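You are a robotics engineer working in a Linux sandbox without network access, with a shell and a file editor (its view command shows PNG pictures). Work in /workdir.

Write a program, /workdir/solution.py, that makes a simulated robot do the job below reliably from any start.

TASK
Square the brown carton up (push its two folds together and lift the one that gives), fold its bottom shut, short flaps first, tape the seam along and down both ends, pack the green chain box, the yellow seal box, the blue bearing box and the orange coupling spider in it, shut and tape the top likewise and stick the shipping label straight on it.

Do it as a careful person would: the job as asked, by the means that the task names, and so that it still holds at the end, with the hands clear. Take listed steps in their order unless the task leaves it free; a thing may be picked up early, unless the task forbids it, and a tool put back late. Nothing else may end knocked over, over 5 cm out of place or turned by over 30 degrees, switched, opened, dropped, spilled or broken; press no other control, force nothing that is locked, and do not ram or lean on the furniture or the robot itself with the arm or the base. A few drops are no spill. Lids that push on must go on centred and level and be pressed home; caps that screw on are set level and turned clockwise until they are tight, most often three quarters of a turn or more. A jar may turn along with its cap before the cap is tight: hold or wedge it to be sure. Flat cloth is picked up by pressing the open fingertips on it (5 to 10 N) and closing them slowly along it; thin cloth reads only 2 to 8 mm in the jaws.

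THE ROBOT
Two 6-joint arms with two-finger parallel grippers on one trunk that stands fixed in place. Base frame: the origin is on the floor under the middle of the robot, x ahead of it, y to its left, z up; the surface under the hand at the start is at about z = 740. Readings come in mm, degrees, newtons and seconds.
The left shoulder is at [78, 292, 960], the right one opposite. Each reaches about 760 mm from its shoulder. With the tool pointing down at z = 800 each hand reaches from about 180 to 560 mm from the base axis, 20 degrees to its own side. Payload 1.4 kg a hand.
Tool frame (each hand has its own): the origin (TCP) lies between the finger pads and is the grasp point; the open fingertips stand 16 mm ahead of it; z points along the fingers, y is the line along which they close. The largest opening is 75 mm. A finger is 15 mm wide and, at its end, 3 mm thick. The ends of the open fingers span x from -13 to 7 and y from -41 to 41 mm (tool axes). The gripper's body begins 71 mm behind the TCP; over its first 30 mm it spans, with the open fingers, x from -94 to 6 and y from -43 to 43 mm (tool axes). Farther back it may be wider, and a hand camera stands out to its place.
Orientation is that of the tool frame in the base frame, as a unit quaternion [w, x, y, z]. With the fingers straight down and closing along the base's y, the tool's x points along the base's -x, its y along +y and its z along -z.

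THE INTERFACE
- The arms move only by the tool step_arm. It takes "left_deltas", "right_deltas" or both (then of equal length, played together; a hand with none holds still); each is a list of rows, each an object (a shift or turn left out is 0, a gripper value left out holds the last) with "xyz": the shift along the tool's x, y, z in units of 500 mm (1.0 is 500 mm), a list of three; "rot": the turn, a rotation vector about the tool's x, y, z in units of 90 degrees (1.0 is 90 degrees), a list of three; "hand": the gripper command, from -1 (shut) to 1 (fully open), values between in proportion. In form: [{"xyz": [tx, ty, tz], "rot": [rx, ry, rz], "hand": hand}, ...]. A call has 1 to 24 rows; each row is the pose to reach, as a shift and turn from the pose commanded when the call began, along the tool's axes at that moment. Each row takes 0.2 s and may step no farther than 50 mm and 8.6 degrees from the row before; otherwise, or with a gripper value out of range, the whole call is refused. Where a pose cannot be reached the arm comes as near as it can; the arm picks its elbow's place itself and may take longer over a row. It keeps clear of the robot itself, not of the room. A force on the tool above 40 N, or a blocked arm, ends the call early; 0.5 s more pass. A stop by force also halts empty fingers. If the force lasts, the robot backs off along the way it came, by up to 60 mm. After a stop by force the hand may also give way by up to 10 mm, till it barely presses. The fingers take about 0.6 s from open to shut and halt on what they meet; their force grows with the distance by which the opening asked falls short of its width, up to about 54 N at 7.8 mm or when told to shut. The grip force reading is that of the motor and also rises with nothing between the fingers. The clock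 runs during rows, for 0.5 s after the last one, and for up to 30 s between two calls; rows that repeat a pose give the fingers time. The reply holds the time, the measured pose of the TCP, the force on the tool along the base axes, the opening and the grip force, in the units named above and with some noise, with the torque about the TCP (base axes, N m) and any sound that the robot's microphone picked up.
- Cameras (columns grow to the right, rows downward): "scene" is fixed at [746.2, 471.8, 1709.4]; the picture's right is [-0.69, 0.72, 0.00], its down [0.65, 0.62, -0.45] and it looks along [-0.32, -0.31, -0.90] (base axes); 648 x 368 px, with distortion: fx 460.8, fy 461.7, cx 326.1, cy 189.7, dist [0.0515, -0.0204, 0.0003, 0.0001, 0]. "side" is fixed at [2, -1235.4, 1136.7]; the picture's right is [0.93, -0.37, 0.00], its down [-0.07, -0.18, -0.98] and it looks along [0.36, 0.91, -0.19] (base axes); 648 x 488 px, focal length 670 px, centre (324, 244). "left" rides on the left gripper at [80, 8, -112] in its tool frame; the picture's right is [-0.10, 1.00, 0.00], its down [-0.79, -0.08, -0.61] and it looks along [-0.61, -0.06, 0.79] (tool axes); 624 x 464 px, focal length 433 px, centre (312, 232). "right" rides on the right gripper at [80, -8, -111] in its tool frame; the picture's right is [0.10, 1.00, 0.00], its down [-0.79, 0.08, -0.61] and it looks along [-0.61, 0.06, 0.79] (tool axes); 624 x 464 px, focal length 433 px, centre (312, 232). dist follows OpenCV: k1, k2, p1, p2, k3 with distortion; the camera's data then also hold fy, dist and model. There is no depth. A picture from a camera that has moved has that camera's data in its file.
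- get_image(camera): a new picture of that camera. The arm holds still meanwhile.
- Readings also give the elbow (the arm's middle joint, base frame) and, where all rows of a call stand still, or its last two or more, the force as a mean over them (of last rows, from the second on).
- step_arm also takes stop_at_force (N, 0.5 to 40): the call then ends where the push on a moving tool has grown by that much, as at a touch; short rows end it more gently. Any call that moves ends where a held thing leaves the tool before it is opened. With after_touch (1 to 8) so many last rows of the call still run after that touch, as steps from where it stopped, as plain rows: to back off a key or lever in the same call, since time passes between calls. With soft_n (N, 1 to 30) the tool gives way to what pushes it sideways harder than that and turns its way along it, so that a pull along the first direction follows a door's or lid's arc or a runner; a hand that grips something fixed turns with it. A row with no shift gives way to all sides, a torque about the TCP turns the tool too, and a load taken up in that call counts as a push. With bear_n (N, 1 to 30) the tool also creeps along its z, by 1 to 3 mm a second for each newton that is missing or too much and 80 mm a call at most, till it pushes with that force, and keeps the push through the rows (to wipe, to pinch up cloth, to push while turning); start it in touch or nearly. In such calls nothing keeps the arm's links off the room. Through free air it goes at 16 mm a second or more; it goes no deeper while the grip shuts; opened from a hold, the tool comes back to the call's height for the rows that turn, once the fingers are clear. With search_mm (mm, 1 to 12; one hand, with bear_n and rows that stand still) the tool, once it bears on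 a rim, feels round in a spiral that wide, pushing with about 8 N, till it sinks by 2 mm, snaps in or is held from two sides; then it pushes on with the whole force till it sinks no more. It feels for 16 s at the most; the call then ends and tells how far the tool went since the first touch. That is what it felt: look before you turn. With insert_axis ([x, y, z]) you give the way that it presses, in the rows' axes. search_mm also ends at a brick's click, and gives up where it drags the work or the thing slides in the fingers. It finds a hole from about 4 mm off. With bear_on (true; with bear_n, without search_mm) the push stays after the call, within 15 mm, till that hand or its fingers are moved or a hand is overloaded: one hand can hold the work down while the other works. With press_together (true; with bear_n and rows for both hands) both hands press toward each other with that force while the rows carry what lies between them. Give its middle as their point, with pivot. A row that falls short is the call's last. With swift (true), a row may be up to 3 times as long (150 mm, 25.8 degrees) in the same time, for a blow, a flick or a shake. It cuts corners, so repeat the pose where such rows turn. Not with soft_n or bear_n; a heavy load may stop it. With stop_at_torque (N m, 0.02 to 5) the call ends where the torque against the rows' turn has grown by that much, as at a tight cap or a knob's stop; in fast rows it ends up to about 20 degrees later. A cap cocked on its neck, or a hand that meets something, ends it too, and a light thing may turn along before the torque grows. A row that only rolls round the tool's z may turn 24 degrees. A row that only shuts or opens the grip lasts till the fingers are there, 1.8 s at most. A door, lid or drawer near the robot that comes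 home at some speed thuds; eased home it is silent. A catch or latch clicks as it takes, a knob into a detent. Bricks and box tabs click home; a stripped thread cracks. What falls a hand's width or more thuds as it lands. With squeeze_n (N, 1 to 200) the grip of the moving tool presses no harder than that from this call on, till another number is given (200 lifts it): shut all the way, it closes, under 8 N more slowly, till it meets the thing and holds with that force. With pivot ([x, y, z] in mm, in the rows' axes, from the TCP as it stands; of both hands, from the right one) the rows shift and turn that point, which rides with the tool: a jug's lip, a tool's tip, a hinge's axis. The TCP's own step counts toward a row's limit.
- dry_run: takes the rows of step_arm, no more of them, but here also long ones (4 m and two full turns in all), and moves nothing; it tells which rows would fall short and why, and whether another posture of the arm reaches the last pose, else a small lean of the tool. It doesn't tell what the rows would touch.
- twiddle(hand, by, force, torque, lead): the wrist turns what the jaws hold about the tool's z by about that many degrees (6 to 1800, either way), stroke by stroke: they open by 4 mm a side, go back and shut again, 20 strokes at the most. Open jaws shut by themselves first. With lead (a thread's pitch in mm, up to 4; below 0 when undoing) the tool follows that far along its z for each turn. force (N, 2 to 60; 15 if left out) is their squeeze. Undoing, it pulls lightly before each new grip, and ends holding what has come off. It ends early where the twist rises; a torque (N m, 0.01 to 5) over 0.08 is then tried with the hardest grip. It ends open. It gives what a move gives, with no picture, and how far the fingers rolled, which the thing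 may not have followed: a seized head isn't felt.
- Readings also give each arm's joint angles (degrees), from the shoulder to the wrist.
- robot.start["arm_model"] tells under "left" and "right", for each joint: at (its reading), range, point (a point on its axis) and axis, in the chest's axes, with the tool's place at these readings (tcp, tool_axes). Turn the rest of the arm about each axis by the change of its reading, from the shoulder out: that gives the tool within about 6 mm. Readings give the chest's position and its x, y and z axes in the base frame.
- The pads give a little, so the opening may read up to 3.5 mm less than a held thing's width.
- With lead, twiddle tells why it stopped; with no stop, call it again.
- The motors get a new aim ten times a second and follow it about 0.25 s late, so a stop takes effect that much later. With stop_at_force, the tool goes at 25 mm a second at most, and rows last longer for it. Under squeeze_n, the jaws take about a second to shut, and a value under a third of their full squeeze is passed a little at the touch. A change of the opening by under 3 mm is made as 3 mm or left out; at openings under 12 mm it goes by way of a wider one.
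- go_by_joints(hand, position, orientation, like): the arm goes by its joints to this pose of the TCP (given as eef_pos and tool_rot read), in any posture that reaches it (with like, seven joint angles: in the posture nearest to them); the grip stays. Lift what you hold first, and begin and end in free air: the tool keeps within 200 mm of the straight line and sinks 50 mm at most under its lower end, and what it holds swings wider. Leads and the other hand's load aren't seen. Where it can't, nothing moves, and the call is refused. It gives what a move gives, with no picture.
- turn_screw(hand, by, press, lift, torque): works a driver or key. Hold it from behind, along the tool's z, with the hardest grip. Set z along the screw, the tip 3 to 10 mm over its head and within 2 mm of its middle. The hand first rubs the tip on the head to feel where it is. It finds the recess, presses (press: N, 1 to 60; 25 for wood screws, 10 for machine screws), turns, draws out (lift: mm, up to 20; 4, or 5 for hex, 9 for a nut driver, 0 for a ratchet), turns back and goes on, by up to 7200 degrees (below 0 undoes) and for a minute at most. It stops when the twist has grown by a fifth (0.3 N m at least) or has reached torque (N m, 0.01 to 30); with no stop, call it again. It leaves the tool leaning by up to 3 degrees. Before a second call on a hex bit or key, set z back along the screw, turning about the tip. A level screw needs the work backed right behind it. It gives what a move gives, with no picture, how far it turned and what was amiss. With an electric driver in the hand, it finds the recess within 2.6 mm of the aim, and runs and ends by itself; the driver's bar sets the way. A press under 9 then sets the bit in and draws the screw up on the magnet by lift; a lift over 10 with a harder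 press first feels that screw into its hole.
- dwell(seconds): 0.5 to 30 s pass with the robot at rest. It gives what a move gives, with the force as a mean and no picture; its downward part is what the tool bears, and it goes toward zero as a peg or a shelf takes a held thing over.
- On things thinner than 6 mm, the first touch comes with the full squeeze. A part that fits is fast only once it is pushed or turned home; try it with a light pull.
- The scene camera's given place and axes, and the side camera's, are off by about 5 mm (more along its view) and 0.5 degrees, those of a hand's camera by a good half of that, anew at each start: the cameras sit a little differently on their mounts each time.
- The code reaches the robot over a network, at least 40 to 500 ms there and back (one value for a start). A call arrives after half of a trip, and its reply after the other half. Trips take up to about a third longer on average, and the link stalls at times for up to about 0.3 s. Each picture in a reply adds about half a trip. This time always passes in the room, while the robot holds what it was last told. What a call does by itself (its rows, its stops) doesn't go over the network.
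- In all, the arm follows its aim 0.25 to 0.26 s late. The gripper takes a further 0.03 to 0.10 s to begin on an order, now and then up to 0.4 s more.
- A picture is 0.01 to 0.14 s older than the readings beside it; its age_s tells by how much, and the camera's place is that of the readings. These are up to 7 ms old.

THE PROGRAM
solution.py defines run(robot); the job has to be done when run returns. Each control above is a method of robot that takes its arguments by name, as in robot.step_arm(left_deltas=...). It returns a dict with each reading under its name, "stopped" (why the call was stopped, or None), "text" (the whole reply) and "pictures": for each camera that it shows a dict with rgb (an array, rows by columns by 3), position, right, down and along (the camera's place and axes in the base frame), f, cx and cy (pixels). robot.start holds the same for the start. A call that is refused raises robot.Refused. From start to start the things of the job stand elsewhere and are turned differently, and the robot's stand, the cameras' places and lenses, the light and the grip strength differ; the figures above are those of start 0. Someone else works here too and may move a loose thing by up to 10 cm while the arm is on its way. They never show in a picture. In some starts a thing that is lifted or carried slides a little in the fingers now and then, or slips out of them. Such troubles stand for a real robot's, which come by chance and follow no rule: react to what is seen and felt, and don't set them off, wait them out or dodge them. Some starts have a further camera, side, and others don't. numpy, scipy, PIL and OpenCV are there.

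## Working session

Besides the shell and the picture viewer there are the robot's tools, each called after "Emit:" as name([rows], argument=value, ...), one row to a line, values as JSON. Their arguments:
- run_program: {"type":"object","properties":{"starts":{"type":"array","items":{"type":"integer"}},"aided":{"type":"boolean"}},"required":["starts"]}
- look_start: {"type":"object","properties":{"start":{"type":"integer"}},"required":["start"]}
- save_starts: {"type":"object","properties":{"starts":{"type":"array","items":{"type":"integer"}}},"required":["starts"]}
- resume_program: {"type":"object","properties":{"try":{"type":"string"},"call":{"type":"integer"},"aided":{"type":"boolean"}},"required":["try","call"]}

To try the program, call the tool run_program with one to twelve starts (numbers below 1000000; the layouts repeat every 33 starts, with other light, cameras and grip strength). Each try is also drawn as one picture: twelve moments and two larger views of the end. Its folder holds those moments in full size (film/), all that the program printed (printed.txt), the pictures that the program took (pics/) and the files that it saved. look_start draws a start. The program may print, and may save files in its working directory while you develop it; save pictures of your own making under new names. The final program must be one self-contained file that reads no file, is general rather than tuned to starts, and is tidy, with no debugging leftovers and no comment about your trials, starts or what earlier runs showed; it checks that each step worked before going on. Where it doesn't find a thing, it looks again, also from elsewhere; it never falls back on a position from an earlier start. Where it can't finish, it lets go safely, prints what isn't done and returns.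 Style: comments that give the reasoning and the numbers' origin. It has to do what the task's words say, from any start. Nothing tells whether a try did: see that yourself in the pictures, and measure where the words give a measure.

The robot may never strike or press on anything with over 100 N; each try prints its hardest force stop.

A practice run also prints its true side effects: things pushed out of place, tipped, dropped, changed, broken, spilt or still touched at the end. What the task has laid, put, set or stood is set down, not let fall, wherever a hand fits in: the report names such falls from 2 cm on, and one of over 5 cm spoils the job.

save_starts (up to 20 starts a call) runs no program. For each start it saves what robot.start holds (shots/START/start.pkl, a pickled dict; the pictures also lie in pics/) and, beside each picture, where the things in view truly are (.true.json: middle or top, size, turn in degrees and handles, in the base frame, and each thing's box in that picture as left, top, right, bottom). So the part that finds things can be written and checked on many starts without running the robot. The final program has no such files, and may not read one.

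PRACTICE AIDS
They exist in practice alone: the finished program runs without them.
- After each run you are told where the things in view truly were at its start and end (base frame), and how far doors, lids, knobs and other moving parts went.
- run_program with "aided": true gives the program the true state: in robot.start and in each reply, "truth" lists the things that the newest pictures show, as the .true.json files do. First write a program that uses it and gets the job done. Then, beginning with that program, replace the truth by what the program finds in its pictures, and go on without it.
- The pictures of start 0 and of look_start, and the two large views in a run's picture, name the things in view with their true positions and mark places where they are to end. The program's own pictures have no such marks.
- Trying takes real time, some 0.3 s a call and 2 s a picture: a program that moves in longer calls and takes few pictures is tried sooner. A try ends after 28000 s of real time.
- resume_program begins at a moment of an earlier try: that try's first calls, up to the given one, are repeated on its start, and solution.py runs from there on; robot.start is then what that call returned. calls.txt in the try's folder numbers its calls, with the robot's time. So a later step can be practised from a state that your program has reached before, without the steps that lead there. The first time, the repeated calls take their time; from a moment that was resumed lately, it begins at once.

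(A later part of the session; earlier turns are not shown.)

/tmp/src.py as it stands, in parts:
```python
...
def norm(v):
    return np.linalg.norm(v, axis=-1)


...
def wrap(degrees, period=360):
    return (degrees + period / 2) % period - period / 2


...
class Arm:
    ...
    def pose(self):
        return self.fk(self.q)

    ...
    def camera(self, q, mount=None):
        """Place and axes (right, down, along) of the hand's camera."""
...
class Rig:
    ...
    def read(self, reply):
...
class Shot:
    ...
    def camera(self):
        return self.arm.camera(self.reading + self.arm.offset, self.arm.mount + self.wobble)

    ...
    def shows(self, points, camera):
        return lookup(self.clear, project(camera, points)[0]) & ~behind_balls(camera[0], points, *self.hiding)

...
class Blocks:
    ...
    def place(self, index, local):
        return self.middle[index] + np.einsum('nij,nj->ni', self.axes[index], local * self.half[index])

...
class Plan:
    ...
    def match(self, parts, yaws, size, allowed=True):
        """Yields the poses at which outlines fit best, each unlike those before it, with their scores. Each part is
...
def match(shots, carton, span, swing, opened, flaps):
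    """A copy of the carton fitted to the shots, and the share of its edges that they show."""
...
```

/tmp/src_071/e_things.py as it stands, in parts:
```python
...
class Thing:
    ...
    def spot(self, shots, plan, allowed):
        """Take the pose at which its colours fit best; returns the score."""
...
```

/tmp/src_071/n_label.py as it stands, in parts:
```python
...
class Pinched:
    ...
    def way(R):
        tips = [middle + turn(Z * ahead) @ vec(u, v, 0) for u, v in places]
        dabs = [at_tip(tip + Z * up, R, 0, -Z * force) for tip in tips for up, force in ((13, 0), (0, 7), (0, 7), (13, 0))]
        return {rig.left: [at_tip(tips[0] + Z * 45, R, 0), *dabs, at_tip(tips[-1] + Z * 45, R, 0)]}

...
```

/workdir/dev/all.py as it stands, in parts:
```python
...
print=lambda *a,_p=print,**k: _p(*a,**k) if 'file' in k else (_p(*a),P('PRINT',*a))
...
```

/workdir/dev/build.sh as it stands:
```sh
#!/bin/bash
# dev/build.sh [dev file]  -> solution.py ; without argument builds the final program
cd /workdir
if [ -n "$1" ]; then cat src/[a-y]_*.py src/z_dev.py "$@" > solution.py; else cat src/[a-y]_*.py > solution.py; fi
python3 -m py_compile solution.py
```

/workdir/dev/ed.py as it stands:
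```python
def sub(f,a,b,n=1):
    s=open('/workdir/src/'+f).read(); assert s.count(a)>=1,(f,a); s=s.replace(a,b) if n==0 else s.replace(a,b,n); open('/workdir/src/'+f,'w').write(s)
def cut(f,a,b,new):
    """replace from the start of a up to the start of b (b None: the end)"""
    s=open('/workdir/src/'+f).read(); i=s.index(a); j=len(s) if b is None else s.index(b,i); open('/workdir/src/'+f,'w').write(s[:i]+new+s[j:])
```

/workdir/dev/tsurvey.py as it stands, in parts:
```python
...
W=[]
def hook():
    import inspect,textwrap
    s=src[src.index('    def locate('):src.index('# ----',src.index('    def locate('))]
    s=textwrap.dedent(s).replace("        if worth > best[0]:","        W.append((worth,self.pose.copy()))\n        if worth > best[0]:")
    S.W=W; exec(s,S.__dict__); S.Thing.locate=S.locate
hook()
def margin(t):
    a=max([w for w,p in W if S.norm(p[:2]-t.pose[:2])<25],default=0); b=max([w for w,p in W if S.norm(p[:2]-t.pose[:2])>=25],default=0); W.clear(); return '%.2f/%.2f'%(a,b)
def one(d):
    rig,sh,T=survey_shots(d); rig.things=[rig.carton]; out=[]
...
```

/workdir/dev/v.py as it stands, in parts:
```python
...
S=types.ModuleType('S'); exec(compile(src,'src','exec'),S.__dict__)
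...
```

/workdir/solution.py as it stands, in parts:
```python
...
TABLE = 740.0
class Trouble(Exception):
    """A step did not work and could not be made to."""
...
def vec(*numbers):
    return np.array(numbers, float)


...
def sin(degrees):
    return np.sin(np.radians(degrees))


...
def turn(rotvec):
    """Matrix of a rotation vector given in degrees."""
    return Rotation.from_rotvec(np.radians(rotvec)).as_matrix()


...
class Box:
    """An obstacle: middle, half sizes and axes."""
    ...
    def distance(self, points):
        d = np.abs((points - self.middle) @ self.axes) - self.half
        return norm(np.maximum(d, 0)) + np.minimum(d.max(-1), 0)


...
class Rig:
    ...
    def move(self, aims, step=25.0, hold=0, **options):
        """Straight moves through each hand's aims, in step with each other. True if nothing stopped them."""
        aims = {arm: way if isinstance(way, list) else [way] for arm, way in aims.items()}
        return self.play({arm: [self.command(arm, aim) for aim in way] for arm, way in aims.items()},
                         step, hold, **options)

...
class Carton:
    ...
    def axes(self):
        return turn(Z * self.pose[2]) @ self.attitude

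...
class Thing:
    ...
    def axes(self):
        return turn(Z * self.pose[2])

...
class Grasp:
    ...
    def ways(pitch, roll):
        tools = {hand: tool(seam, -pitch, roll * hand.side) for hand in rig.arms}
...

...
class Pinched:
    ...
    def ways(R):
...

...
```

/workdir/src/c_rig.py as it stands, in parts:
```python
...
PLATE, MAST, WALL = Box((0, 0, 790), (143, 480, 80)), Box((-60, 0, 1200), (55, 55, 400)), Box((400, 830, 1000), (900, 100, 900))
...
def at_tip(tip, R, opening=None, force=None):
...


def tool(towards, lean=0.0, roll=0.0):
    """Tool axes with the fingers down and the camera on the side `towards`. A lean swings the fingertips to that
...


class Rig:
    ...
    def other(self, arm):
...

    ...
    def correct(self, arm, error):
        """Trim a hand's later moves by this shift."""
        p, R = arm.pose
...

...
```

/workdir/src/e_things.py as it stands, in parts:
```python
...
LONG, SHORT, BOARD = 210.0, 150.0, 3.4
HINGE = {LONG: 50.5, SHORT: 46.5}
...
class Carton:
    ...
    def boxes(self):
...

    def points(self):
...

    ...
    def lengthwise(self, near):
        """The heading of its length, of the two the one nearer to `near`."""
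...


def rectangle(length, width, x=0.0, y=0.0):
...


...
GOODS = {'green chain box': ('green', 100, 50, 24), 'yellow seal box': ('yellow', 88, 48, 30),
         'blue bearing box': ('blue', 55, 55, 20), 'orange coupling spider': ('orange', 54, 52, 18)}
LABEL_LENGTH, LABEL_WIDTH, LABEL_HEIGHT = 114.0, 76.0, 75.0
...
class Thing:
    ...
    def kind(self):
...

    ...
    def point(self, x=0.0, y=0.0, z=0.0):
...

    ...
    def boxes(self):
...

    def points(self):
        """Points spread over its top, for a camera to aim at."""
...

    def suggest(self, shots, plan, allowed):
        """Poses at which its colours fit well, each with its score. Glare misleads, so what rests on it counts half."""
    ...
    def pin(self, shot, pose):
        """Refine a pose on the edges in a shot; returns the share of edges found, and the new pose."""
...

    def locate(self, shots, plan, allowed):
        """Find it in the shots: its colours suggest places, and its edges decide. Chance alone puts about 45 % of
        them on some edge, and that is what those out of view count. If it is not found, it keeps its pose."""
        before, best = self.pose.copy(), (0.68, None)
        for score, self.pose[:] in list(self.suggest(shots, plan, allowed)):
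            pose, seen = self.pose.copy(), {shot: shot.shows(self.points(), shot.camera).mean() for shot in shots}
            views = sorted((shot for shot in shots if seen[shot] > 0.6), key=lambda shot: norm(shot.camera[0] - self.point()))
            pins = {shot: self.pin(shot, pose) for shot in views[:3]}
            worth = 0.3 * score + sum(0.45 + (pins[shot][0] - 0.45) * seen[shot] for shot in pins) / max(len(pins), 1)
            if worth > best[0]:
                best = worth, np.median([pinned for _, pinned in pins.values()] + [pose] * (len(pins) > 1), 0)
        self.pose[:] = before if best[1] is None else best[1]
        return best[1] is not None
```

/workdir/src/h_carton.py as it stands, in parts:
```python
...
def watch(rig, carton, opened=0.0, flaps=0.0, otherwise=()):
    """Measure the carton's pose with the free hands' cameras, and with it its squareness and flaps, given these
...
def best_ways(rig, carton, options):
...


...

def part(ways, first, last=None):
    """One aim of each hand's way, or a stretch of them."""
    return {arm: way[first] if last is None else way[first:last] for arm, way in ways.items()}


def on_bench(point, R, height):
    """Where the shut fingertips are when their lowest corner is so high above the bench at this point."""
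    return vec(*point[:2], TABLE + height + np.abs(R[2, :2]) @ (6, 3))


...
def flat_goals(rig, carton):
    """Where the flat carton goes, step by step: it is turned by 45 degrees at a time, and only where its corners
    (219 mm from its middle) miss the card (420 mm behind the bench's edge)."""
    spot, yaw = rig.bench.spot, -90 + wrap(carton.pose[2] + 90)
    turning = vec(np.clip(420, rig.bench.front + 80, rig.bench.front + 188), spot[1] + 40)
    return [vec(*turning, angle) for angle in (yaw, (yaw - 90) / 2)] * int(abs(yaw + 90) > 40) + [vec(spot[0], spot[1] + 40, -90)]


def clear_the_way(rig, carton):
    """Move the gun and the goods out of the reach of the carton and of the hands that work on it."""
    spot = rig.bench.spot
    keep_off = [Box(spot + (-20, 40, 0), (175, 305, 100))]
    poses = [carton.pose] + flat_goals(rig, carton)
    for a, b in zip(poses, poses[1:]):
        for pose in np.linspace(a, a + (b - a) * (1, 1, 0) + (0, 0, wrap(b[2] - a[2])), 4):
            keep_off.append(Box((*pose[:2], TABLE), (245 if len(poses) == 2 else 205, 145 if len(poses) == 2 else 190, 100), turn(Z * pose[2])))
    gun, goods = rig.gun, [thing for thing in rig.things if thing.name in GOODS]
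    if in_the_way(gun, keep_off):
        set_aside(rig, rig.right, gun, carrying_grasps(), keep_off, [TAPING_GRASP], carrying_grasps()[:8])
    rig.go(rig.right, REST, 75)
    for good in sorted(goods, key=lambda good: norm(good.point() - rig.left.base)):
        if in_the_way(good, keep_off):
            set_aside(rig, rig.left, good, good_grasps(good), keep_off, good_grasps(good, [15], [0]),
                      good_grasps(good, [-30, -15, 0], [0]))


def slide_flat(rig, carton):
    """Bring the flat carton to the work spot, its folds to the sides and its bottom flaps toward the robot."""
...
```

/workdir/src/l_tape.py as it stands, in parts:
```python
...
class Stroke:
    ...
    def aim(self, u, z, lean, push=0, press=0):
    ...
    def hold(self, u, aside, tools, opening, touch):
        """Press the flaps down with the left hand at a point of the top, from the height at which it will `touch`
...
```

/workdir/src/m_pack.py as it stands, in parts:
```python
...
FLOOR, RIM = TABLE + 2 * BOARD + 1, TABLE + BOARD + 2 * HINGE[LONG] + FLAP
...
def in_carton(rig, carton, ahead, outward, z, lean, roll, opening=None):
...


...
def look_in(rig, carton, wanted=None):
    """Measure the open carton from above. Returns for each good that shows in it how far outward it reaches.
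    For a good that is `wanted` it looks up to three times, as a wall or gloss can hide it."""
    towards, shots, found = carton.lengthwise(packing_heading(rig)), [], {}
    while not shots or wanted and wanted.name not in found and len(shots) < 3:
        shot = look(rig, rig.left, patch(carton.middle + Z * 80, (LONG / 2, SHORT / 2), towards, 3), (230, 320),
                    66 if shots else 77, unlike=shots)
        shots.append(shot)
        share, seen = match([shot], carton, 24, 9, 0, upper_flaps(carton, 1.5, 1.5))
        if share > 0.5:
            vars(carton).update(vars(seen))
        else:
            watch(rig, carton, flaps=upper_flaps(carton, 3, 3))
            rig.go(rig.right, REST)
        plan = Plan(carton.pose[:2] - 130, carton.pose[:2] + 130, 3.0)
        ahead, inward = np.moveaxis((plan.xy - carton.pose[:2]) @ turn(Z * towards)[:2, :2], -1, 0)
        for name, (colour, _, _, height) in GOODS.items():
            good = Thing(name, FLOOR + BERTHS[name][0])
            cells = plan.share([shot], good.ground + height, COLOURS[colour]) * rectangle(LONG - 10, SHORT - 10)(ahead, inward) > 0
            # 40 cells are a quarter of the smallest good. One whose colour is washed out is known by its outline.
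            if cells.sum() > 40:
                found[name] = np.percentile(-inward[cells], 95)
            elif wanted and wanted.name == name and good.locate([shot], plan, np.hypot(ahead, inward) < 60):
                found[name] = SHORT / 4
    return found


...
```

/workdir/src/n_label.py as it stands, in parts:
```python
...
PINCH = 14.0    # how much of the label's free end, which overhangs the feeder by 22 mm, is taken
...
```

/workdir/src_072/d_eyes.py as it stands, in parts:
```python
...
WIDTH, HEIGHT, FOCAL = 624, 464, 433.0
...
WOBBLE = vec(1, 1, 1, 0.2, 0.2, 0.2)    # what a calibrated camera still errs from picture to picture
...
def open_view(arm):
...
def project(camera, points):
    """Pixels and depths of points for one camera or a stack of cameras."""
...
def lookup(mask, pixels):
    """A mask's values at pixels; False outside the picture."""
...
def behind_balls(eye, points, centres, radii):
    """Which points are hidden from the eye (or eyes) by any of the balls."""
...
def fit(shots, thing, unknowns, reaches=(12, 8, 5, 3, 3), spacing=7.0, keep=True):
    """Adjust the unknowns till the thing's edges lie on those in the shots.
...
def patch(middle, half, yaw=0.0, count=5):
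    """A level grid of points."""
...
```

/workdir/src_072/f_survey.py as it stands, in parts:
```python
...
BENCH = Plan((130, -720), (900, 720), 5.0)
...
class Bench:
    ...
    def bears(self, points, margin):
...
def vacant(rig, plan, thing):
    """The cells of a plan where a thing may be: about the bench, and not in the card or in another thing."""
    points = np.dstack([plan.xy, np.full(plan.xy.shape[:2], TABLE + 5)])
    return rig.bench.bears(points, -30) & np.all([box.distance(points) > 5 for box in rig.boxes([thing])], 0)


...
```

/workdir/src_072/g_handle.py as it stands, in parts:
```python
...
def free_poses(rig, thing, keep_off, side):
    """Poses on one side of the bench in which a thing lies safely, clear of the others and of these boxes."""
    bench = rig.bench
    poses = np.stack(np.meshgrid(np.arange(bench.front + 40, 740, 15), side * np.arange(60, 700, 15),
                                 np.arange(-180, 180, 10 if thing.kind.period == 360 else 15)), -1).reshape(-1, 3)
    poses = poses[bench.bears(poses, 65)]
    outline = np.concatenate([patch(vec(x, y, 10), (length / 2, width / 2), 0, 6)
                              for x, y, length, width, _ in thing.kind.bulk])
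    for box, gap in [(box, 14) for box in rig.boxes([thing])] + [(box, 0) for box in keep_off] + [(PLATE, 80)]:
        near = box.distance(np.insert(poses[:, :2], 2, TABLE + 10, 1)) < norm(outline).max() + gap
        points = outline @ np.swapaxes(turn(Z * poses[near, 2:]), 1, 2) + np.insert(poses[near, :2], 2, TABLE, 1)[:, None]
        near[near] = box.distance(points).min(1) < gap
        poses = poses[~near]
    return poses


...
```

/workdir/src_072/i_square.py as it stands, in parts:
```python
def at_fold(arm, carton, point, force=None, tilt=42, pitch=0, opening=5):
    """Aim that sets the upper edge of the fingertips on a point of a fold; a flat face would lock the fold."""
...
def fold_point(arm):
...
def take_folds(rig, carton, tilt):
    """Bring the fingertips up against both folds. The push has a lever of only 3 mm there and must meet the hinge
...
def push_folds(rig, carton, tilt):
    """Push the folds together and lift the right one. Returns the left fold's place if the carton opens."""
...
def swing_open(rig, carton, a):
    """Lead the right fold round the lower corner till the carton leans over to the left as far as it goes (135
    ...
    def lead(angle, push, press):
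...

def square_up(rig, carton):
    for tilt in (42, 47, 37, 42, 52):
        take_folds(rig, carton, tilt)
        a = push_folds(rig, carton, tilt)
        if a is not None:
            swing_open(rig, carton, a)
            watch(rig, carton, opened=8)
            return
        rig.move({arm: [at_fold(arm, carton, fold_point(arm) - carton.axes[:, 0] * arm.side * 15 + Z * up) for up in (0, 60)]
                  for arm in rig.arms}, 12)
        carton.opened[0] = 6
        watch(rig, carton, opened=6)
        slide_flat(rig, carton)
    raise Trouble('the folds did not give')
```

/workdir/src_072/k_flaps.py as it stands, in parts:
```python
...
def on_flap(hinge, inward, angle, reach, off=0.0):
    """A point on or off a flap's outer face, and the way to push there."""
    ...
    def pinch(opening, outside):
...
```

```bash
cd /workdir && python3 - <<'E'
import re
for l in open('/tmp/ts.txt'):
    w=l.split(); print(w[0][-2:],[x for x in w[1:] if x[0]=='l'][0],end='  ')
E
python3 - <<'E'
import sys; sys.path.insert(0,'dev')
from ed import *
sub('f_survey.py','''may be: about the bench, and''','''may be: on the bench, and''')
sub('f_survey.py','rig.bench.bears(points, -30)','rig.bench.bears(points, 10)')
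sub('e_things.py','''            if worth > best[0]:
                best = worth, np.median([pinned for _, pinned in pins.values()] + [pose] * (len(pins) > 1), 0)
''','''            pose = np.median([pinned for _, pinned in pins.values()] + [pose] * (len(pins) != 1), 0)
            if worth > best[0] and allowed.flat[norm(plan.xy - pose[:2]).argmin()]:
                best = worth, pose
''')
E
sed -i 's/\.replace("        if worth > best\[0\]:".*/.replace("        if worth > best[0]","        W.append((worth*allowed.flat[norm(plan.xy - pose[:2]).argmin()],pose.copy()))\\n        if worth > best[0]")/' dev/tsurvey.py
python3 - <<'E'
s=open('/workdir/dev/tsurvey.py').read()
s=s.replace("S.norm(p[:2]-t.pose[:2])<25]","same(p)]").replace("S.norm(p[:2]-t.pose[:2])>=25]","not same(p)]").replace("def margin(t):\n","def margin(t):\n    same=lambda p:S.norm(p[:2]-t.pose[:2])<25 and abs(S.wrap(p[2]-t.pose[2],t.kind.period))<31\n")
open('/workdir/dev/tsurvey.py','w').write(s)
E
export OMP_NUM_THREADS=1 OPENBLAS_NUM_THREADS=1; timeout 570 python3 dev/tsurvey.py $(ls runs | grep '^07[123]_') 2>&1 | sed 's/ e-\?[0-9]*//g; s/0\././g' | cut -c1-150
```

```text
12 l1.09/.67  18 l1.02/.79  20 l1.11/.76  21 l1.08/.71  24 l.95/.70  27 l1.05/.69  29 l1.12/.74  t3 l1.04/.74  t5 l1.19/.68  t8 l1.04/.73  35 l1.09/.76  37 l.98/.63  40 l1.11/.67  42 l1.02/.64  44 l1.01/.69  46 l1.13/.73  47 l1.03/.68  48 l1.10/.66  49 l1.12/.80  50 l1.00/.77  071_start0 | t .90/.65 | l 1.01/.67 | g .95/.62 | y 1.02/.78 | b 1.18/.00 | o .92/.46
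071_start1 | t .90/.66 | l .92/.66 | g 1.02/.57 | y 1.16/.47 | b 1.06/.00 | o .95/.68
071_start10 | t .90/.68 | l .96/.80 | g .93/.62 | y 1.01/.55 | b .94/.00 | o .89/.57
071_start12 | t .90/.65 | l .95/.62 | g 1.10/.48 | y .99/.57 | b 1.07/.52 | o .80/.43
071_start18 | t .88/.65 | l .91/.68 | g 1.01/.55 | y .93/.57 | b 1.05/.00 | o .86/.51
071_start20 | t .88/.69 | l .93/.75 | g 1.01/.47 | y .77/.48 | b .86/.46 | o .84/.70
071_start24 | t .85/.63 | l .93/.73 | g .96/.45 | y 1.05/.56 | b .99/.00 | o .97/.50
072_start12 | t .91/.63 | l .95/.66 | g 1.12/.48 | y .97/.59 | b 1.06/.59 | o .80/.43
072_start18 | t .88/.67 | l .90/.81 | g 1.08/.55 | y .92/.58 | b 1.05/.00 | o .87/.54
072_start20 | t .89/.70 | l .99/.81 | g .97/.45 | y .84/.47 | b .83/.52 | o .89/.41
072_start21 | t .82/.62 | l 1.00/.76 | g .97/.38 | y .92/.62 | b .89/.00 | o .84/.52
072_start24 | t .85/.62 | l 1.01/.73 | g 1.00/.42 | y 1.08/.58 | b .97/.00 | o 1.00/.48
072_start27 | t .89/.66 | l .96/.72 | g .97/.63 | y 1.12/.54 | b 1.11/.62 | o .83/.52
072_start29 | t .90/.62 | l .91/.75 | g 1.01/.56 | y 1.02/.59 | b 1.07/.00 | o .83/.61
072_start3 | t .88/.70 | l .90/.66 | g 1.12/.72 | y .98/.68 | b 1.07/.00 | o .94/.47
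072_start5 | t .88/.67 | l .99/.71 | g .97/.51 | y 1.14/.49 | b 1.01/.00 | o .96/.36
072_start8 | t .95/.59 | l .88/.65 | g 1.04/.55 | y .93/.80 | b .97/.67 | o .91/.46
073_start35 | t .91/.65 | l .99/.74 | g 1.03/.54 | y .97/.41 | b .93/.00 | o .86/.43
073_start37 | t .83/.62 | l .97/.69 | g .92/.41 | y .92/.54 | b .99/.00 | o .81/.45
073_start40 | t .87/.64 | l .86/.63 | g 1.03/.36 | y .94/.55 | b 1.10/.00 | o .83/.46
073_start42 | t .75/.66 | l .83/.70 | g 1.07/.64 | y .87/.50 | b .93/.00 | o .80/.52
073_start44 | t .91/.69 | l .98/.78 | g .99/.59 | y 1.00/.51 | b .97/.00 | o .87/.38
073_start46 | t .93/.70 | l .93/.76 | g 1.00/.42 | y 1.03/.62 | b .95/.55 | o .92/.61
073_start47 | t .86/.58 | l .88/.72 | g .84/.52 | y .91/.64 | b .95/.49 | o .79/.48
073_start48 | t .86/.61 | l .99/.76 | g .97/.65 | y 1.01/.69 | b 1.02/.00 | o .80/.51
073_start49 | t .83/.67 | l .95/.71 | g .78/.49 | y .96/.55 | b .86/.59 | o .84/.41
073_start50 | t .90/.71 | l 1.03/.79 | g 1.06/.60 | y .92/.51 | b 1.01/.47 | o .85/.44
```

```bash
cd /workdir && export OMP_NUM_THREADS=1 OPENBLAS_NUM_THREADS=1; timeout 570 python3 dev/tsight.py $(ls runs | grep '^07[23]_') > /tmp/ts.txt 2>&1; cat > dev/tsum.py <<'E'
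import re
n=0
for l in open('/tmp/ts.txt'):
    w=l.split(); bad=[]; k=0
    for x in w[1:]:
        m=re.match(r'(.)([\d.]+)/([\d.]+)(.*)',x)
        if not m: bad.append(x); continue
        k+=x[0]=='l'
        if x[0]=='l' and k>1: continue
        if m[4] or float(m[2])<0.78 or float(m[2])-float(m[3])<0.12: bad.append(x)
    print(w[0],len(w)-1,*bad)
E
python3 dev/tsum.py
```

```text
072_start12 15
072_start18 23 t.87/.80
072_start20 13
072_start21 16
072_start24 10
072_start27 13
072_start29 12
072_start3 16
072_start5 12
072_start8 13
073_start35 15
073_start37 13 t.89/.81
073_start40 17 t.88/.79
073_start42 19
073_start44 19
073_start46 23 t.88/.80
073_start47 17
073_start48 32
073_start49 16
073_start50 23 t.94/.88
```

```bash
cd /workdir && python3 - <<'E'
import sys; sys.path.insert(0,'dev')
from ed import *
cut('e_things.py','    def locate(self',None,'''    def locate(self, shots, plan, allowed):
        """Find it in the shots: its colours suggest places, and its edges decide. Chance alone puts about 45 % of
        them on some edge, and that is what those out of view count. If it is not found, it keeps its pose."""
        found = [(0, self.pose.copy())]
        for score, self.pose[:] in list(self.suggest(shots, plan, allowed)):
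            pose, seen = self.pose.copy(), {shot: shot.shows(self.points(), shot.camera).mean() for shot in shots}
            views = sorted((shot for shot in shots if seen[shot] > 0.6), key=lambda shot: norm(shot.camera[0] - self.point()))
            pins = {shot: self.pin(shot, pose) for shot in views[:3]}
            edges = sum(0.45 + (pins[shot][0] - 0.45) * seen[shot] for shot in pins) / max(len(pins), 1)
            pose = np.median([pinned for _, pinned in pins.values()] + [pose] * (len(pins) != 1), 0)
            if edges + 0.3 * score > 0.68 and allowed.flat[norm(plan.xy - pose[:2]).argmin()]:
                found.append((edges + 0.6 * score, pose))
        self.pose[:] = max(found, key=lambda place: place[0])[1]
        return len(found) > 1
''')
s=open('/workdir/dev/tsurvey.py').read()
import re
i=s.index('    s=textwrap.dedent(s)'); j=s.index('\n',i)
s=s[:i]+'''    s=textwrap.dedent(s).replace("        if edges + 0.3","        W.append(((edges+0.6*score)*(edges+0.3*score>0.6)*allowed.flat[norm(plan.xy - pose[:2]).argmin()],pose.copy()))\\n        if edges + 0.3")'''+s[j:]
open('/workdir/dev/tsurvey.py','w').write(s)
E
export OMP_NUM_THREADS=1 OPENBLAS_NUM_THREADS=1; timeout 570 python3 dev/tsurvey.py $(ls runs | grep '^07[123]_') > /tmp/sv.txt 2>&1; python3 - <<'E'
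import re
for l in open('/tmp/sv.txt'):
    w=l.strip().split(' | ')
    bad=[x for x in w[1:] if '!!' in x or float(x.split()[1].split('/')[0])-float(x.split()[1].split('/')[1])<0.2]
    if bad or len(w)<7: print(w[0],bad)
E
```

```text
071_start20 ['o 0.95/0.77 e3']
072_start18 ['l 1.09/0.94 e7']
073_start42 ['t 0.95/0.78 e16', 'l 1.00/0.81 e13']
073_start46 ['l 1.14/0.95 e7']
```

```bash
cd /workdir && export OMP_NUM_THREADS=1 OPENBLAS_NUM_THREADS=1; timeout 570 python3 dev/tsight.py $(ls runs | grep '^07[23]_') > /tmp/ts.txt 2>&1; python3 dev/tsum.py | awk 'NF>2'; wc -l /tmp/ts.txt /tmp/sv.txt; cat dev/ends.py
```

```text
  20 /tmp/ts.txt
  27 /tmp/sv.txt
  47 total
# montage per try: the pictures of the tape checks (bottom, top) and of the label, cropped to the carton
import sys; sys.path.insert(0,'dev')
from v import *
import re
ims=[]
for d in sys.argv[1:]:
    log=open(f'runs/{d}/log.txt').read(); rig=load(d+'/k9'); sh=shots(d,rig); ns=sorted(sh); row=[]
    bs=[int(x) for x in re.findall(r'bare_stretches (\d+)',log)]; k9=int(re.search(r'MARK k9 (\d+)',log)[1])
    for n,k,cnt in((max(b for b in bs if b<=k9),'k9',3),(bs[-1],'k16',3),(int(re.findall(r'stuck_label (\d+)',log)[-1]),'k17',1)):
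        c=load(d+'/'+k).carton
        for m in [m for m in ns if m<=n][-cnt:]:
            px=S.project(sh[m].camera,c.corners())[0]; lo=np.clip(px.min(0)-8,0,None).astype(int); hi=(px.max(0)+8).astype(int)
            im=sh[m].rgb[lo[1]:hi[1],lo[0]:hi[0]]; f=min(200/im.shape[1],170/im.shape[0]); row.append(cv2.resize(im,None,fx=f,fy=f,interpolation=cv2.INTER_AREA))
    ims+=row
mont(ims,7)
```

```bash
cd /workdir && python3 dev/ends.py 073_start{35,37,40,42,44,46,47,49,50}
```

```text
(no output)
```

View /tmp/m.png

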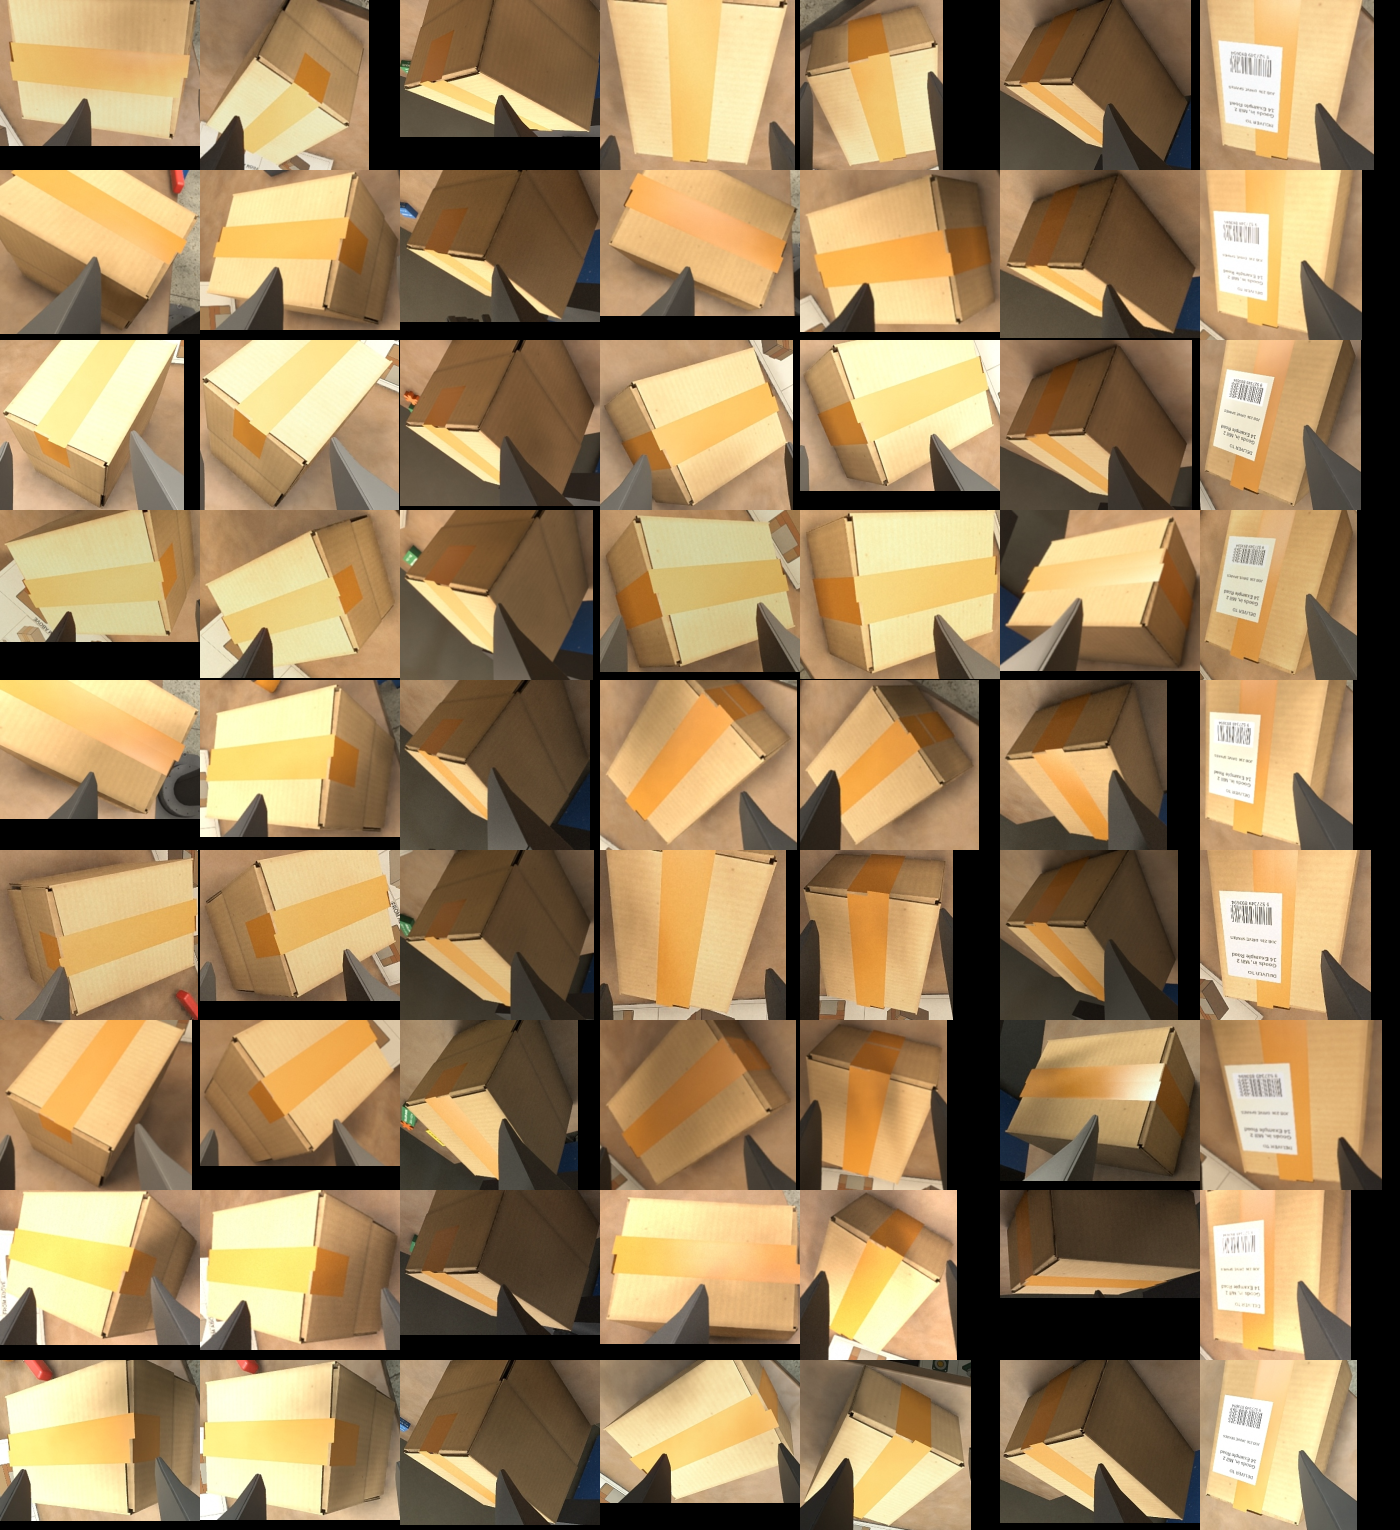

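```bash
cd /workdir && cp -r src src_073b && python3 - <<'E'
import sys,re,glob; sys.path.insert(0,'dev')
from ed import *
cut('h_carton.py','def part(','def on_bench','''def part(ways, k):
    """One aim of each hand's way."""
    return {arm: way[k] for arm, way in ways.items()}


def stretch(ways, first, last=None):
    """A stretch of each hand's way."""
    return part(ways, slice(first, last))


''')
for f in glob.glob('src/[a-y]_*.py'):
    s=open(f).read()
    s=re.sub(r'part\((ways?), (-?\d+), 99\)',r'stretch(\1, \2)',s)
    s=re.sub(r'part\((ways?), (-?\d+), (-?\d+)\)',r'stretch(\1, \2, \3)',s)
    open(f,'w').write(s)
cut('i_square.py','def square_up',None,'''def square_up(rig, carton):
    """Open the flat carton to a square tube; after a miss the fingertips meet the folds a little higher or lower."""
    tilts = [42, 47, 37, 42, 52]
    while carton.opened[0] < 75:
        if not tilts:
            raise Trouble('the folds did not give')
        take_folds(rig, carton, tilts[0])
        a = push_folds(rig, carton, tilts.pop(0))
        if a is not None:
            swing_open(rig, carton, a)
            watch(rig, carton, opened=8)
            continue
        backs = {arm: fold_point(arm) - carton.axes[:, 0] * arm.side * 15 for arm in rig.arms}
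        rig.move({arm: [at_fold(arm, carton, back + Z * up) for up in (0, 60)] for arm, back in backs.items()}, 12)
        carton.opened[0] = 6
        watch(rig, carton, opened=6)
        slide_flat(rig, carton)
''')
E
grep -n "stretch\b" src/l_tape.py; dev/build.sh; python3 -m pyflakes solution.py 2>&1 | head; awk 'length>120{n++} END{print n, NR}' solution.py; awk 'length>120{print FILENAME":"FNR": "$0}' src/[a-y]_*.py | sed 's/src\///; s/: */: /2'
```

```text
113:        rig.move(stretch(ways, 2, 5), 7, hold=2)
253:    rig.doubts += [f'tape on the {stretch} at the {"bottom" if carton.axes[2, 2] > 0 else "top"}' for stretch in bare]
python3.13: No module named pyflakes
31 2540
c_rig.py:8: PLATE, MAST, WALL = Box((0, 0, 790), (143, 480, 80)), Box((-60, 0, 1200), (55, 55, 400)), Box((400, 830, 1000), (900, 100, 900))
c_rig.py:163: postures = {arm: arm.ik(vec(*(aim.p for aim in way)), vec(*(aim.R for aim in way))) for arm, way in ways.items()}
d_eyes.py:64: return np.dstack([np.float32(self.tones - self.arm.bench_tone), self.tones[..., 0] - cv2.resize(around, (WIDTH, HEIGHT))])
d_eyes.py:246: return q, lookup(open_view(arm), project(cameras, points)[0]) & ~behind_balls(cameras[0], points, *rig.other(arm).screen)
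e_things.py:150: KINDS['label'] = Kind([(0, 0, 0, LABEL_LENGTH, LABEL_WIDTH, 0, 0.4)], [('white', 0, rectangle(LABEL_LENGTH, LABEL_WIDTH))],
e_things.py:173: (length / 2, width / 2, (top - foot) / 2)) for x, y, angle, length, width, foot, top in self.kind.parts]
e_things.py:188: marks = [(plan.share(shots, self.ground + height, test(colour)), outline) for colour, height, outline in self.kind.marks]
e_things.py:207: views = sorted((shot for shot in shots if seen[shot] > 0.6), key=lambda shot: norm(shot.camera[0] - self.point()))
f_survey.py:97: _, (x, y, yaw) = next(BENCH.match([(foot, rectangle(30, 420, 15))], np.arange(-18, 19, 2), 240, BENCH.xy[..., 0] > 500))
g_handle.py:69: points = outline @ np.swapaxes(turn(Z * poses[near, 2:]), 1, 2) + np.insert(poses[near, :2], 2, TABLE, 1)[:, None]
g_handle.py:141: balls = np.concatenate([patch(box.middle, box.half - box.half[2] / 2, thing.pose[2], 3) for box in thing.boxes()])
h_carton.py:27: for span, swing, distance, enough in ((24, 9, (300, 430), 0.55), (130, 36, (380, 500), 0.55), (220, 90, (420, 560), 0.45)):
h_carton.py:106: + [aim(share, 0, 0, force) for share in np.linspace(0, 1, 7)[1:]] + [aim(1, 14, 1), aim(1, 20, 70)])
h_carton.py:126: choices = [[sliding(rig, carton, goal, across, pitch) for pitch in (0, 12, -12, 24, -24, 36, 46)] for across in headings]
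h_carton.py:133: if rig.move(stretch(ways, 2, 4), 6, hold=1) and max(arm.force[2] for arm in ways) < 14 and rig.move(stretch(ways, 4, -2), 14, hold=1):
h_carton.py:147: return [vec(*turning, angle) for angle in (yaw, (yaw - 90) / 2)] * int(abs(yaw + 90) > 40) + [vec(spot[0], spot[1] + 40, -90)]
h_carton.py:157: keep_off.append(Box((*pose[:2], TABLE), (245 if len(poses) == 2 else 205, 145 if len(poses) == 2 else 190, 100), turn(Z * pose[2])))
i_square.py:82: rig.move({left: [at_fold(left, carton, a - along * 15 + Z * 4), at_fold(left, carton, a - along * 40 + Z * 90, tilt=25)],
k_flaps.py:72: + [pinch(jaws, 16), pinch(40, 7), pinch(shut, 2), pinch(40, 7), pinch(jaws, 16), lead(100, 0, 3), lead(75, 10, 0), away])
k_flaps.py:105: point, normal = on_flap(hinge + Z * up + inward * slid, inward, angle, np.interp(angle, (30, 80), (58, 48)), off + 2)
l_tape.py:32: points = np.vstack([gun * 2, patch(carton.middle + Z * HINGE[LONG], (LONG / 2, SHORT / 2), carton.lengthwise(0), 3)])
l_tape.py:98: self.rig.correct(arm, np.clip(0.6 * (error - way * (error @ way)) + (steer - 0.6) * aside * (error @ aside), -5, 5))
l_tape.py:123: self.rig.move({self.rig.left: [at_tip(tip + self.along * u + Z * up, hold.R) for u, up in ((4, 10), (35, 24), (60, 55))]}, 10)
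m_pack.py:48: cells = plan.share([shot], good.ground + height, COLOURS[colour]) * rectangle(LONG - 10, SHORT - 10)(ahead, inward) > 0
m_pack.py:62: above, low, at = (in_carton(rig, carton, ahead, 70 * sin(roll), z, lean, roll) for z in (RIM + 50, rest + 15, rest - 2))
m_pack.py:70: rig.move({arm: [Aim(at.p - at.R[:, 2] * 16, at.R), in_carton(rig, carton, ahead, 70 * sin(roll), rest + 40, lean, roll), above]}, 12)
m_pack.py:87: """Bring a good from the bench into the carton, by way of another place if it cannot be gripped as its berth needs."""
n_label.py:40: return [at_tip(feeder.point(PINCH - LABEL_LENGTH / 2 + x, 0, LABEL_HEIGHT + z), feeder.axes @ self.level, opening)
n_label.py:64: if fit(shots[-1:], self, [(self.slip, vec(6, 6, 6, 4)), (shots[-1].wobble, WOBBLE)], (10, 6, 4, 3), 4.0) > 0.5:
n_label.py:73: dabs = [at_tip(tip + Z * up, R, 0, -Z * force) for tip in tips for up, force in ((13, 0), (0, 7), (0, 7), (13, 0))]
n_label.py:77: return best_ways(rig, carton, [ways(tool(180, -pitch, roll)) for roll in (20, 35) for pitch in (25, 35, 15, 0)])[rig.left]
```

```bash
cd /workdir && cat > /tmp/tidy.py <<'E'
import sys; sys.path.insert(0,'dev')
from ed import *
sub('c_rig.py','''PLATE, MAST, WALL = Box((0, 0, 790), (143, 480, 80)), Box((-60, 0, 1200), (55, 55, 400)), Box((400, 830, 1000), (900, 100, 900))
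''','''PLATE, MAST = Box((0, 0, 790), (143, 480, 80)), Box((-60, 0, 1200), (55, 55, 400))
WALL = Box((400, 830, 1000), (900, 100, 900))
''')
sub('c_rig.py','''vec(*(aim.R for aim in way))) for arm, way in ways.items()}''','''vec(*(aim.R for aim in way)))
                    for arm, way in ways.items()}''')
sub('d_eyes.py','''        return np.dstack([np.float32(self.tones - self.arm.bench_tone), self.tones[..., 0] - cv2.resize(around, (WIDTH, HEIGHT))])
''','''        glare = self.tones[..., 0] - cv2.resize(around, (WIDTH, HEIGHT))
        return np.dstack([np.float32(self.tones - self.arm.bench_tone), glare])
''')
sub('d_eyes.py','''    return q, lookup(open_view(arm), project(cameras, points)[0]) & ~behind_balls(cameras[0], points, *rig.other(arm).screen)
''','''    in_view = lookup(open_view(arm), project(cameras, points)[0])
    return q, in_view & ~behind_balls(cameras[0], points, *rig.other(arm).screen)
''')
sub('e_things.py','''0, 0.4)], [('white', 0, rectangle(LABEL_LENGTH, LABEL_WIDTH))],
                      180, [''','''0, 0.4)],
                      [('white', 0, rectangle(LABEL_LENGTH, LABEL_WIDTH))], 180,
                      [''')
sub('e_things.py','''(top - foot) / 2)) for x, y''','''(top - foot) / 2))
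                for x, y''')
sub('e_things.py','''test(colour)), outline) for colour''','''test(colour)), outline)
                     for colour''')
sub('e_things.py','''            views = sorted((shot for shot in shots if seen[shot] > 0.6), key=lambda shot: norm(shot.camera[0] - self.point()))
''','''            views = sorted((shot for shot in shots if seen[shot] > 0.6),
                           key=lambda shot: norm(shot.camera[0] - self.point()))
''')
sub('f_survey.py','''    _, (x, y, yaw) = next(BENCH.match([(foot, rectangle(30, 420, 15))], np.arange(-18, 19, 2), 240, BENCH.xy[..., 0] > 500))
''','''    far_half = BENCH.xy[..., 0] > 500
    _, (x, y, yaw) = next(BENCH.match([(foot, rectangle(30, 420, 15))], np.arange(-18, 19, 2), 240, far_half))
''')
sub('g_handle.py','''        near = box.distance(np.insert(poses[:, :2], 2, TABLE + 10, 1)) < norm(outline).max() + gap
        points = outline @ np.swapaxes(turn(Z * poses[near, 2:]), 1, 2) + np.insert(poses[near, :2], 2, TABLE, 1)[:, None]
''','''        origins = np.insert(poses[:, :2], 2, TABLE, 1)
        near = box.distance(origins + 10 * Z) < norm(outline).max() + gap
        points = outline @ np.swapaxes(turn(Z * poses[near, 2:]), 1, 2) + origins[near, None]
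''')
sub('g_handle.py','''thing.pose[2], 3) for box in thing.boxes()])
            radii''','''thing.pose[2], 3)
                                    for box in thing.boxes()])
            radii''')
sub('h_carton.py','''(130, 36, (380, 500), 0.55), (220''','''(130, 36, (380, 500), 0.55),
                                          (220''')
sub('h_carton.py','''np.linspace(0, 1, 7)[1:]] + [aim''','''np.linspace(0, 1, 7)[1:]]
                     + [aim''')
sub('h_carton.py','''36, 46)] for across in headings]''','''36, 46)]
               for across in headings]''')
sub('h_carton.py','''    if rig.move(stretch(ways, 2, 4), 6, hold=1) and max(arm.force[2] for arm in ways) < 14 and rig.move(stretch(ways, 4, -2), 14, hold=1):
''','''    # A hand that is borne up has come down on the carton instead of beside it.
    beside = rig.move(stretch(ways, 2, 4), 6, hold=1) and max(arm.force[2] for arm in ways) < 14
    if beside and rig.move(stretch(ways, 4, -2), 14, hold=1):
''')
sub('h_carton.py','''    turning = vec(np.clip(420, rig.bench.front + 80, rig.bench.front + 188), spot[1] + 40)
    return [vec(*turning, angle) for angle in (yaw, (yaw - 90) / 2)] * int(abs(yaw + 90) > 40) + [vec(spot[0], spot[1] + 40, -90)]
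''','''    x, y = np.clip(420, rig.bench.front + 80, rig.bench.front + 188), spot[1] + 40
    turns = [vec(x, y, yaw), vec(x, y, (yaw - 90) / 2)] if abs(yaw + 90) > 40 else []
    return turns + [vec(spot[0], y, -90)]
''')
sub('h_carton.py','''    for a, b in zip(poses, poses[1:]):
''','''    # The flat carton's half sizes, 180 by 125, with room for the fingers where they will hold it.
    swept = (245, 145, 100) if len(poses) == 2 else (205, 190, 100)
    for a, b in zip(poses, poses[1:]):
''')
sub('h_carton.py','(245 if len(poses) == 2 else 205, 145 if len(poses) == 2 else 190, 100)','swept')
sub('i_square.py','''Z * 4), at_fold(left''','''Z * 4),
                     at_fold(left''')
sub('k_flaps.py','''pinch(jaws, 16), lead(100, 0, 3)''','''pinch(jaws, 16)]
            + [lead(100, 0, 3)''')
sub('k_flaps.py','''        point, normal = on_flap(hinge + Z * up + inward * slid, inward, angle, np.interp(angle, (30, 80), (58, 48)), off + 2)
''','''        reach = np.interp(angle, (30, 80), (58, 48))
        point, normal = on_flap(hinge + Z * up + inward * slid, inward, angle, reach, off + 2)
''')
sub('l_tape.py','''        points = np.vstack([gun * 2, patch(carton.middle + Z * HINGE[LONG], (LONG / 2, SHORT / 2), carton.lengthwise(0), 3)])
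        shots = []
''','''        top = patch(carton.middle + Z * HINGE[LONG], (LONG / 2, SHORT / 2), carton.lengthwise(0), 3)
        points, shots = np.vstack([gun * 2, top]), []
''')
sub('l_tape.py','''        self.rig.correct(arm, np.clip(0.6 * (error - way * (error @ way)) + (steer - 0.6) * aside * (error @ aside), -5, 5))
''','''        trim = 0.6 * (error - way * (error @ way)) + (steer - 0.6) * aside * (error @ aside)
        self.rig.correct(arm, np.clip(trim, -5, 5))
''')
sub('l_tape.py','''        self.rig.move({self.rig.left: [at_tip(tip + self.along * u + Z * up, hold.R) for u, up in ((4, 10), (35, 24), (60, 55))]}, 10)
''','''        way = [at_tip(tip + self.along * u + Z * up, hold.R) for u, up in ((4, 10), (35, 24), (60, 55))]
        self.rig.move({self.rig.left: way}, 10)
''')
sub('l_tape.py','''    rig.doubts += [f'tape on the {stretch} at the {"bottom" if carton.axes[2, 2] > 0 else "top"}' for stretch in bare]''',
'''    rig.doubts += [f'tape on the {name} at the {"bottom" if carton.axes[2, 2] > 0 else "top"}' for name in bare]''')
sub('m_pack.py','''        for name, (colour, _, _, height) in GOODS.items():
''','''        inside = rectangle(LONG - 10, SHORT - 10)(ahead, inward)
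        for name, (colour, _, _, height) in GOODS.items():
''')
sub('m_pack.py','* rectangle(LONG - 10, SHORT - 10)(ahead, inward) > 0','* inside > 0')
sub('m_pack.py','''    above, low, at = (in_carton(rig, carton, ahead, 70 * sin(roll), z, lean, roll) for z in (RIM + 50, rest + 15, rest - 2))
''','''    above, clear, low, at = (in_carton(rig, carton, ahead, 70 * sin(roll), z, lean, roll)
                             for z in (RIM + 50, rest + 40, rest + 15, rest - 2))
''')
sub('m_pack.py','in_carton(rig, carton, ahead, 70 * sin(roll), rest + 40, lean, roll), above]','clear, above]')
sub('m_pack.py','"""Bring a good from the bench into the carton, by way','"""Bring a good into the carton, by way')
sub('n_label.py','''        return [at_tip(feeder.point(PINCH - LABEL_LENGTH / 2 + x, 0, LABEL_HEIGHT + z), feeder.axes @ self.level, opening)
''','''        R = feeder.axes @ self.level
        return [at_tip(feeder.point(PINCH - LABEL_LENGTH / 2 + x, 0, LABEL_HEIGHT + z), R, opening)
''')
sub('n_label.py','''            if fit(shots[-1:], self, [(self.slip, vec(6, 6, 6, 4)), (shots[-1].wobble, WOBBLE)], (10, 6, 4, 3), 4.0) > 0.5:
''','''            unknowns = [(self.slip, vec(6, 6, 6, 4)), (shots[-1].wobble, WOBBLE)]
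            if fit(shots[-1:], self, unknowns, (10, 6, 4, 3), 4.0) > 0.5:
''')
sub('n_label.py','''-Z * force) for tip in tips for up''','''-Z * force)
                for tip in tips for up''')
sub('n_label.py','''    return best_ways(rig, carton, [ways(tool(180, -pitch, roll)) for roll in (20, 35) for pitch in (25, 35, 15, 0)])[rig.left]
''','''    options = [ways(tool(180, -pitch, roll)) for roll in (20, 35) for pitch in (25, 35, 15, 0)]
    return best_ways(rig, carton, options)[rig.left]
''')
E
python3 /tmp/tidy.py; dev/build.sh;  awk 'length>120{n++} END{print n+0, NR}' solution.py; python3 - <<'E'
import ast,re
s=open('/workdir/solution.py').read(); t=ast.parse(s)
no=[]
for n in t.body:
    for m in ([n]+(n.body if isinstance(n,ast.ClassDef) else [])):
        if isinstance(m,(ast.FunctionDef,ast.ClassDef)) and not ast.get_docstring(m) and m.name!='__init__' and m.end_lineno-m.lineno>2: no.append(m.name)
print('no doc:',no)
names=[m.name for n in ast.walk(t) for m in [n] if isinstance(m,(ast.FunctionDef,ast.ClassDef))]+[x.id for n in t.body if isinstance(n,ast.Assign) for y in n.targets for x in ast.walk(y) if isinstance(x,ast.Name)]
print('unused:',[n for n in set(names) if len(re.findall(r'\b'+n+r'\b',s))<2])
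# unused locals/args
for f in ast.walk(t):
    if isinstance(f,ast.FunctionDef):
        st={x.id for x in ast.walk(f) if isinstance(x,ast.Name) and isinstance(x.ctx,ast.Store)}|{a.arg for a in f.args.args}
        ld={x.id for x in ast.walk(f) if isinstance(x,ast.Name) and isinstance(x.ctx,ast.Load)}
        u=st-ld-{'_','self'}
        if u: print(f.name,u)
at={x.attr for x in ast.walk(t) if isinstance(x,ast.Attribute) and isinstance(x.ctx,ast.Store)}-{x.attr for x in ast.walk(t) if isinstance(x,ast.Attribute) and isinstance(x.ctx,ast.Load)}
print('attrs never read',at); print(len(re.findall(r'\n\n\n\n',s)), re.findall(r'[^\n]\n\n?(?:def |class |# ---)[^\n]*',s))
E
```

```text
0 2570
no doc: ['fk', 'read', 'open_view', 'sample', 'blocks', 'good_kind', 'blocks', 'solve_errors', 'best_ways', 'blocks', 'take_gun', 'aim', 'up_the_wall', 'down_the_wall', 'tape_seam', 'in_carton', 'pack', 'press_on', 'stick_label', 'closing', 'run']
unused: []
put_gun_back {'carton'}
match {'score'}
attrs never read {'low', 'rgb', 'reply'}
0 ['y\n\ndef vec(*numbers):', ')\n\n# ------------------------------------------------------------------ pictures', '0\n# -------------------------------------------------------------------- things', '1\n# -------------------------------------------------------------------- survey', 's\n\nclass Grasp:', 'b\n\ndef put_gun_back(rig, carton):']
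```

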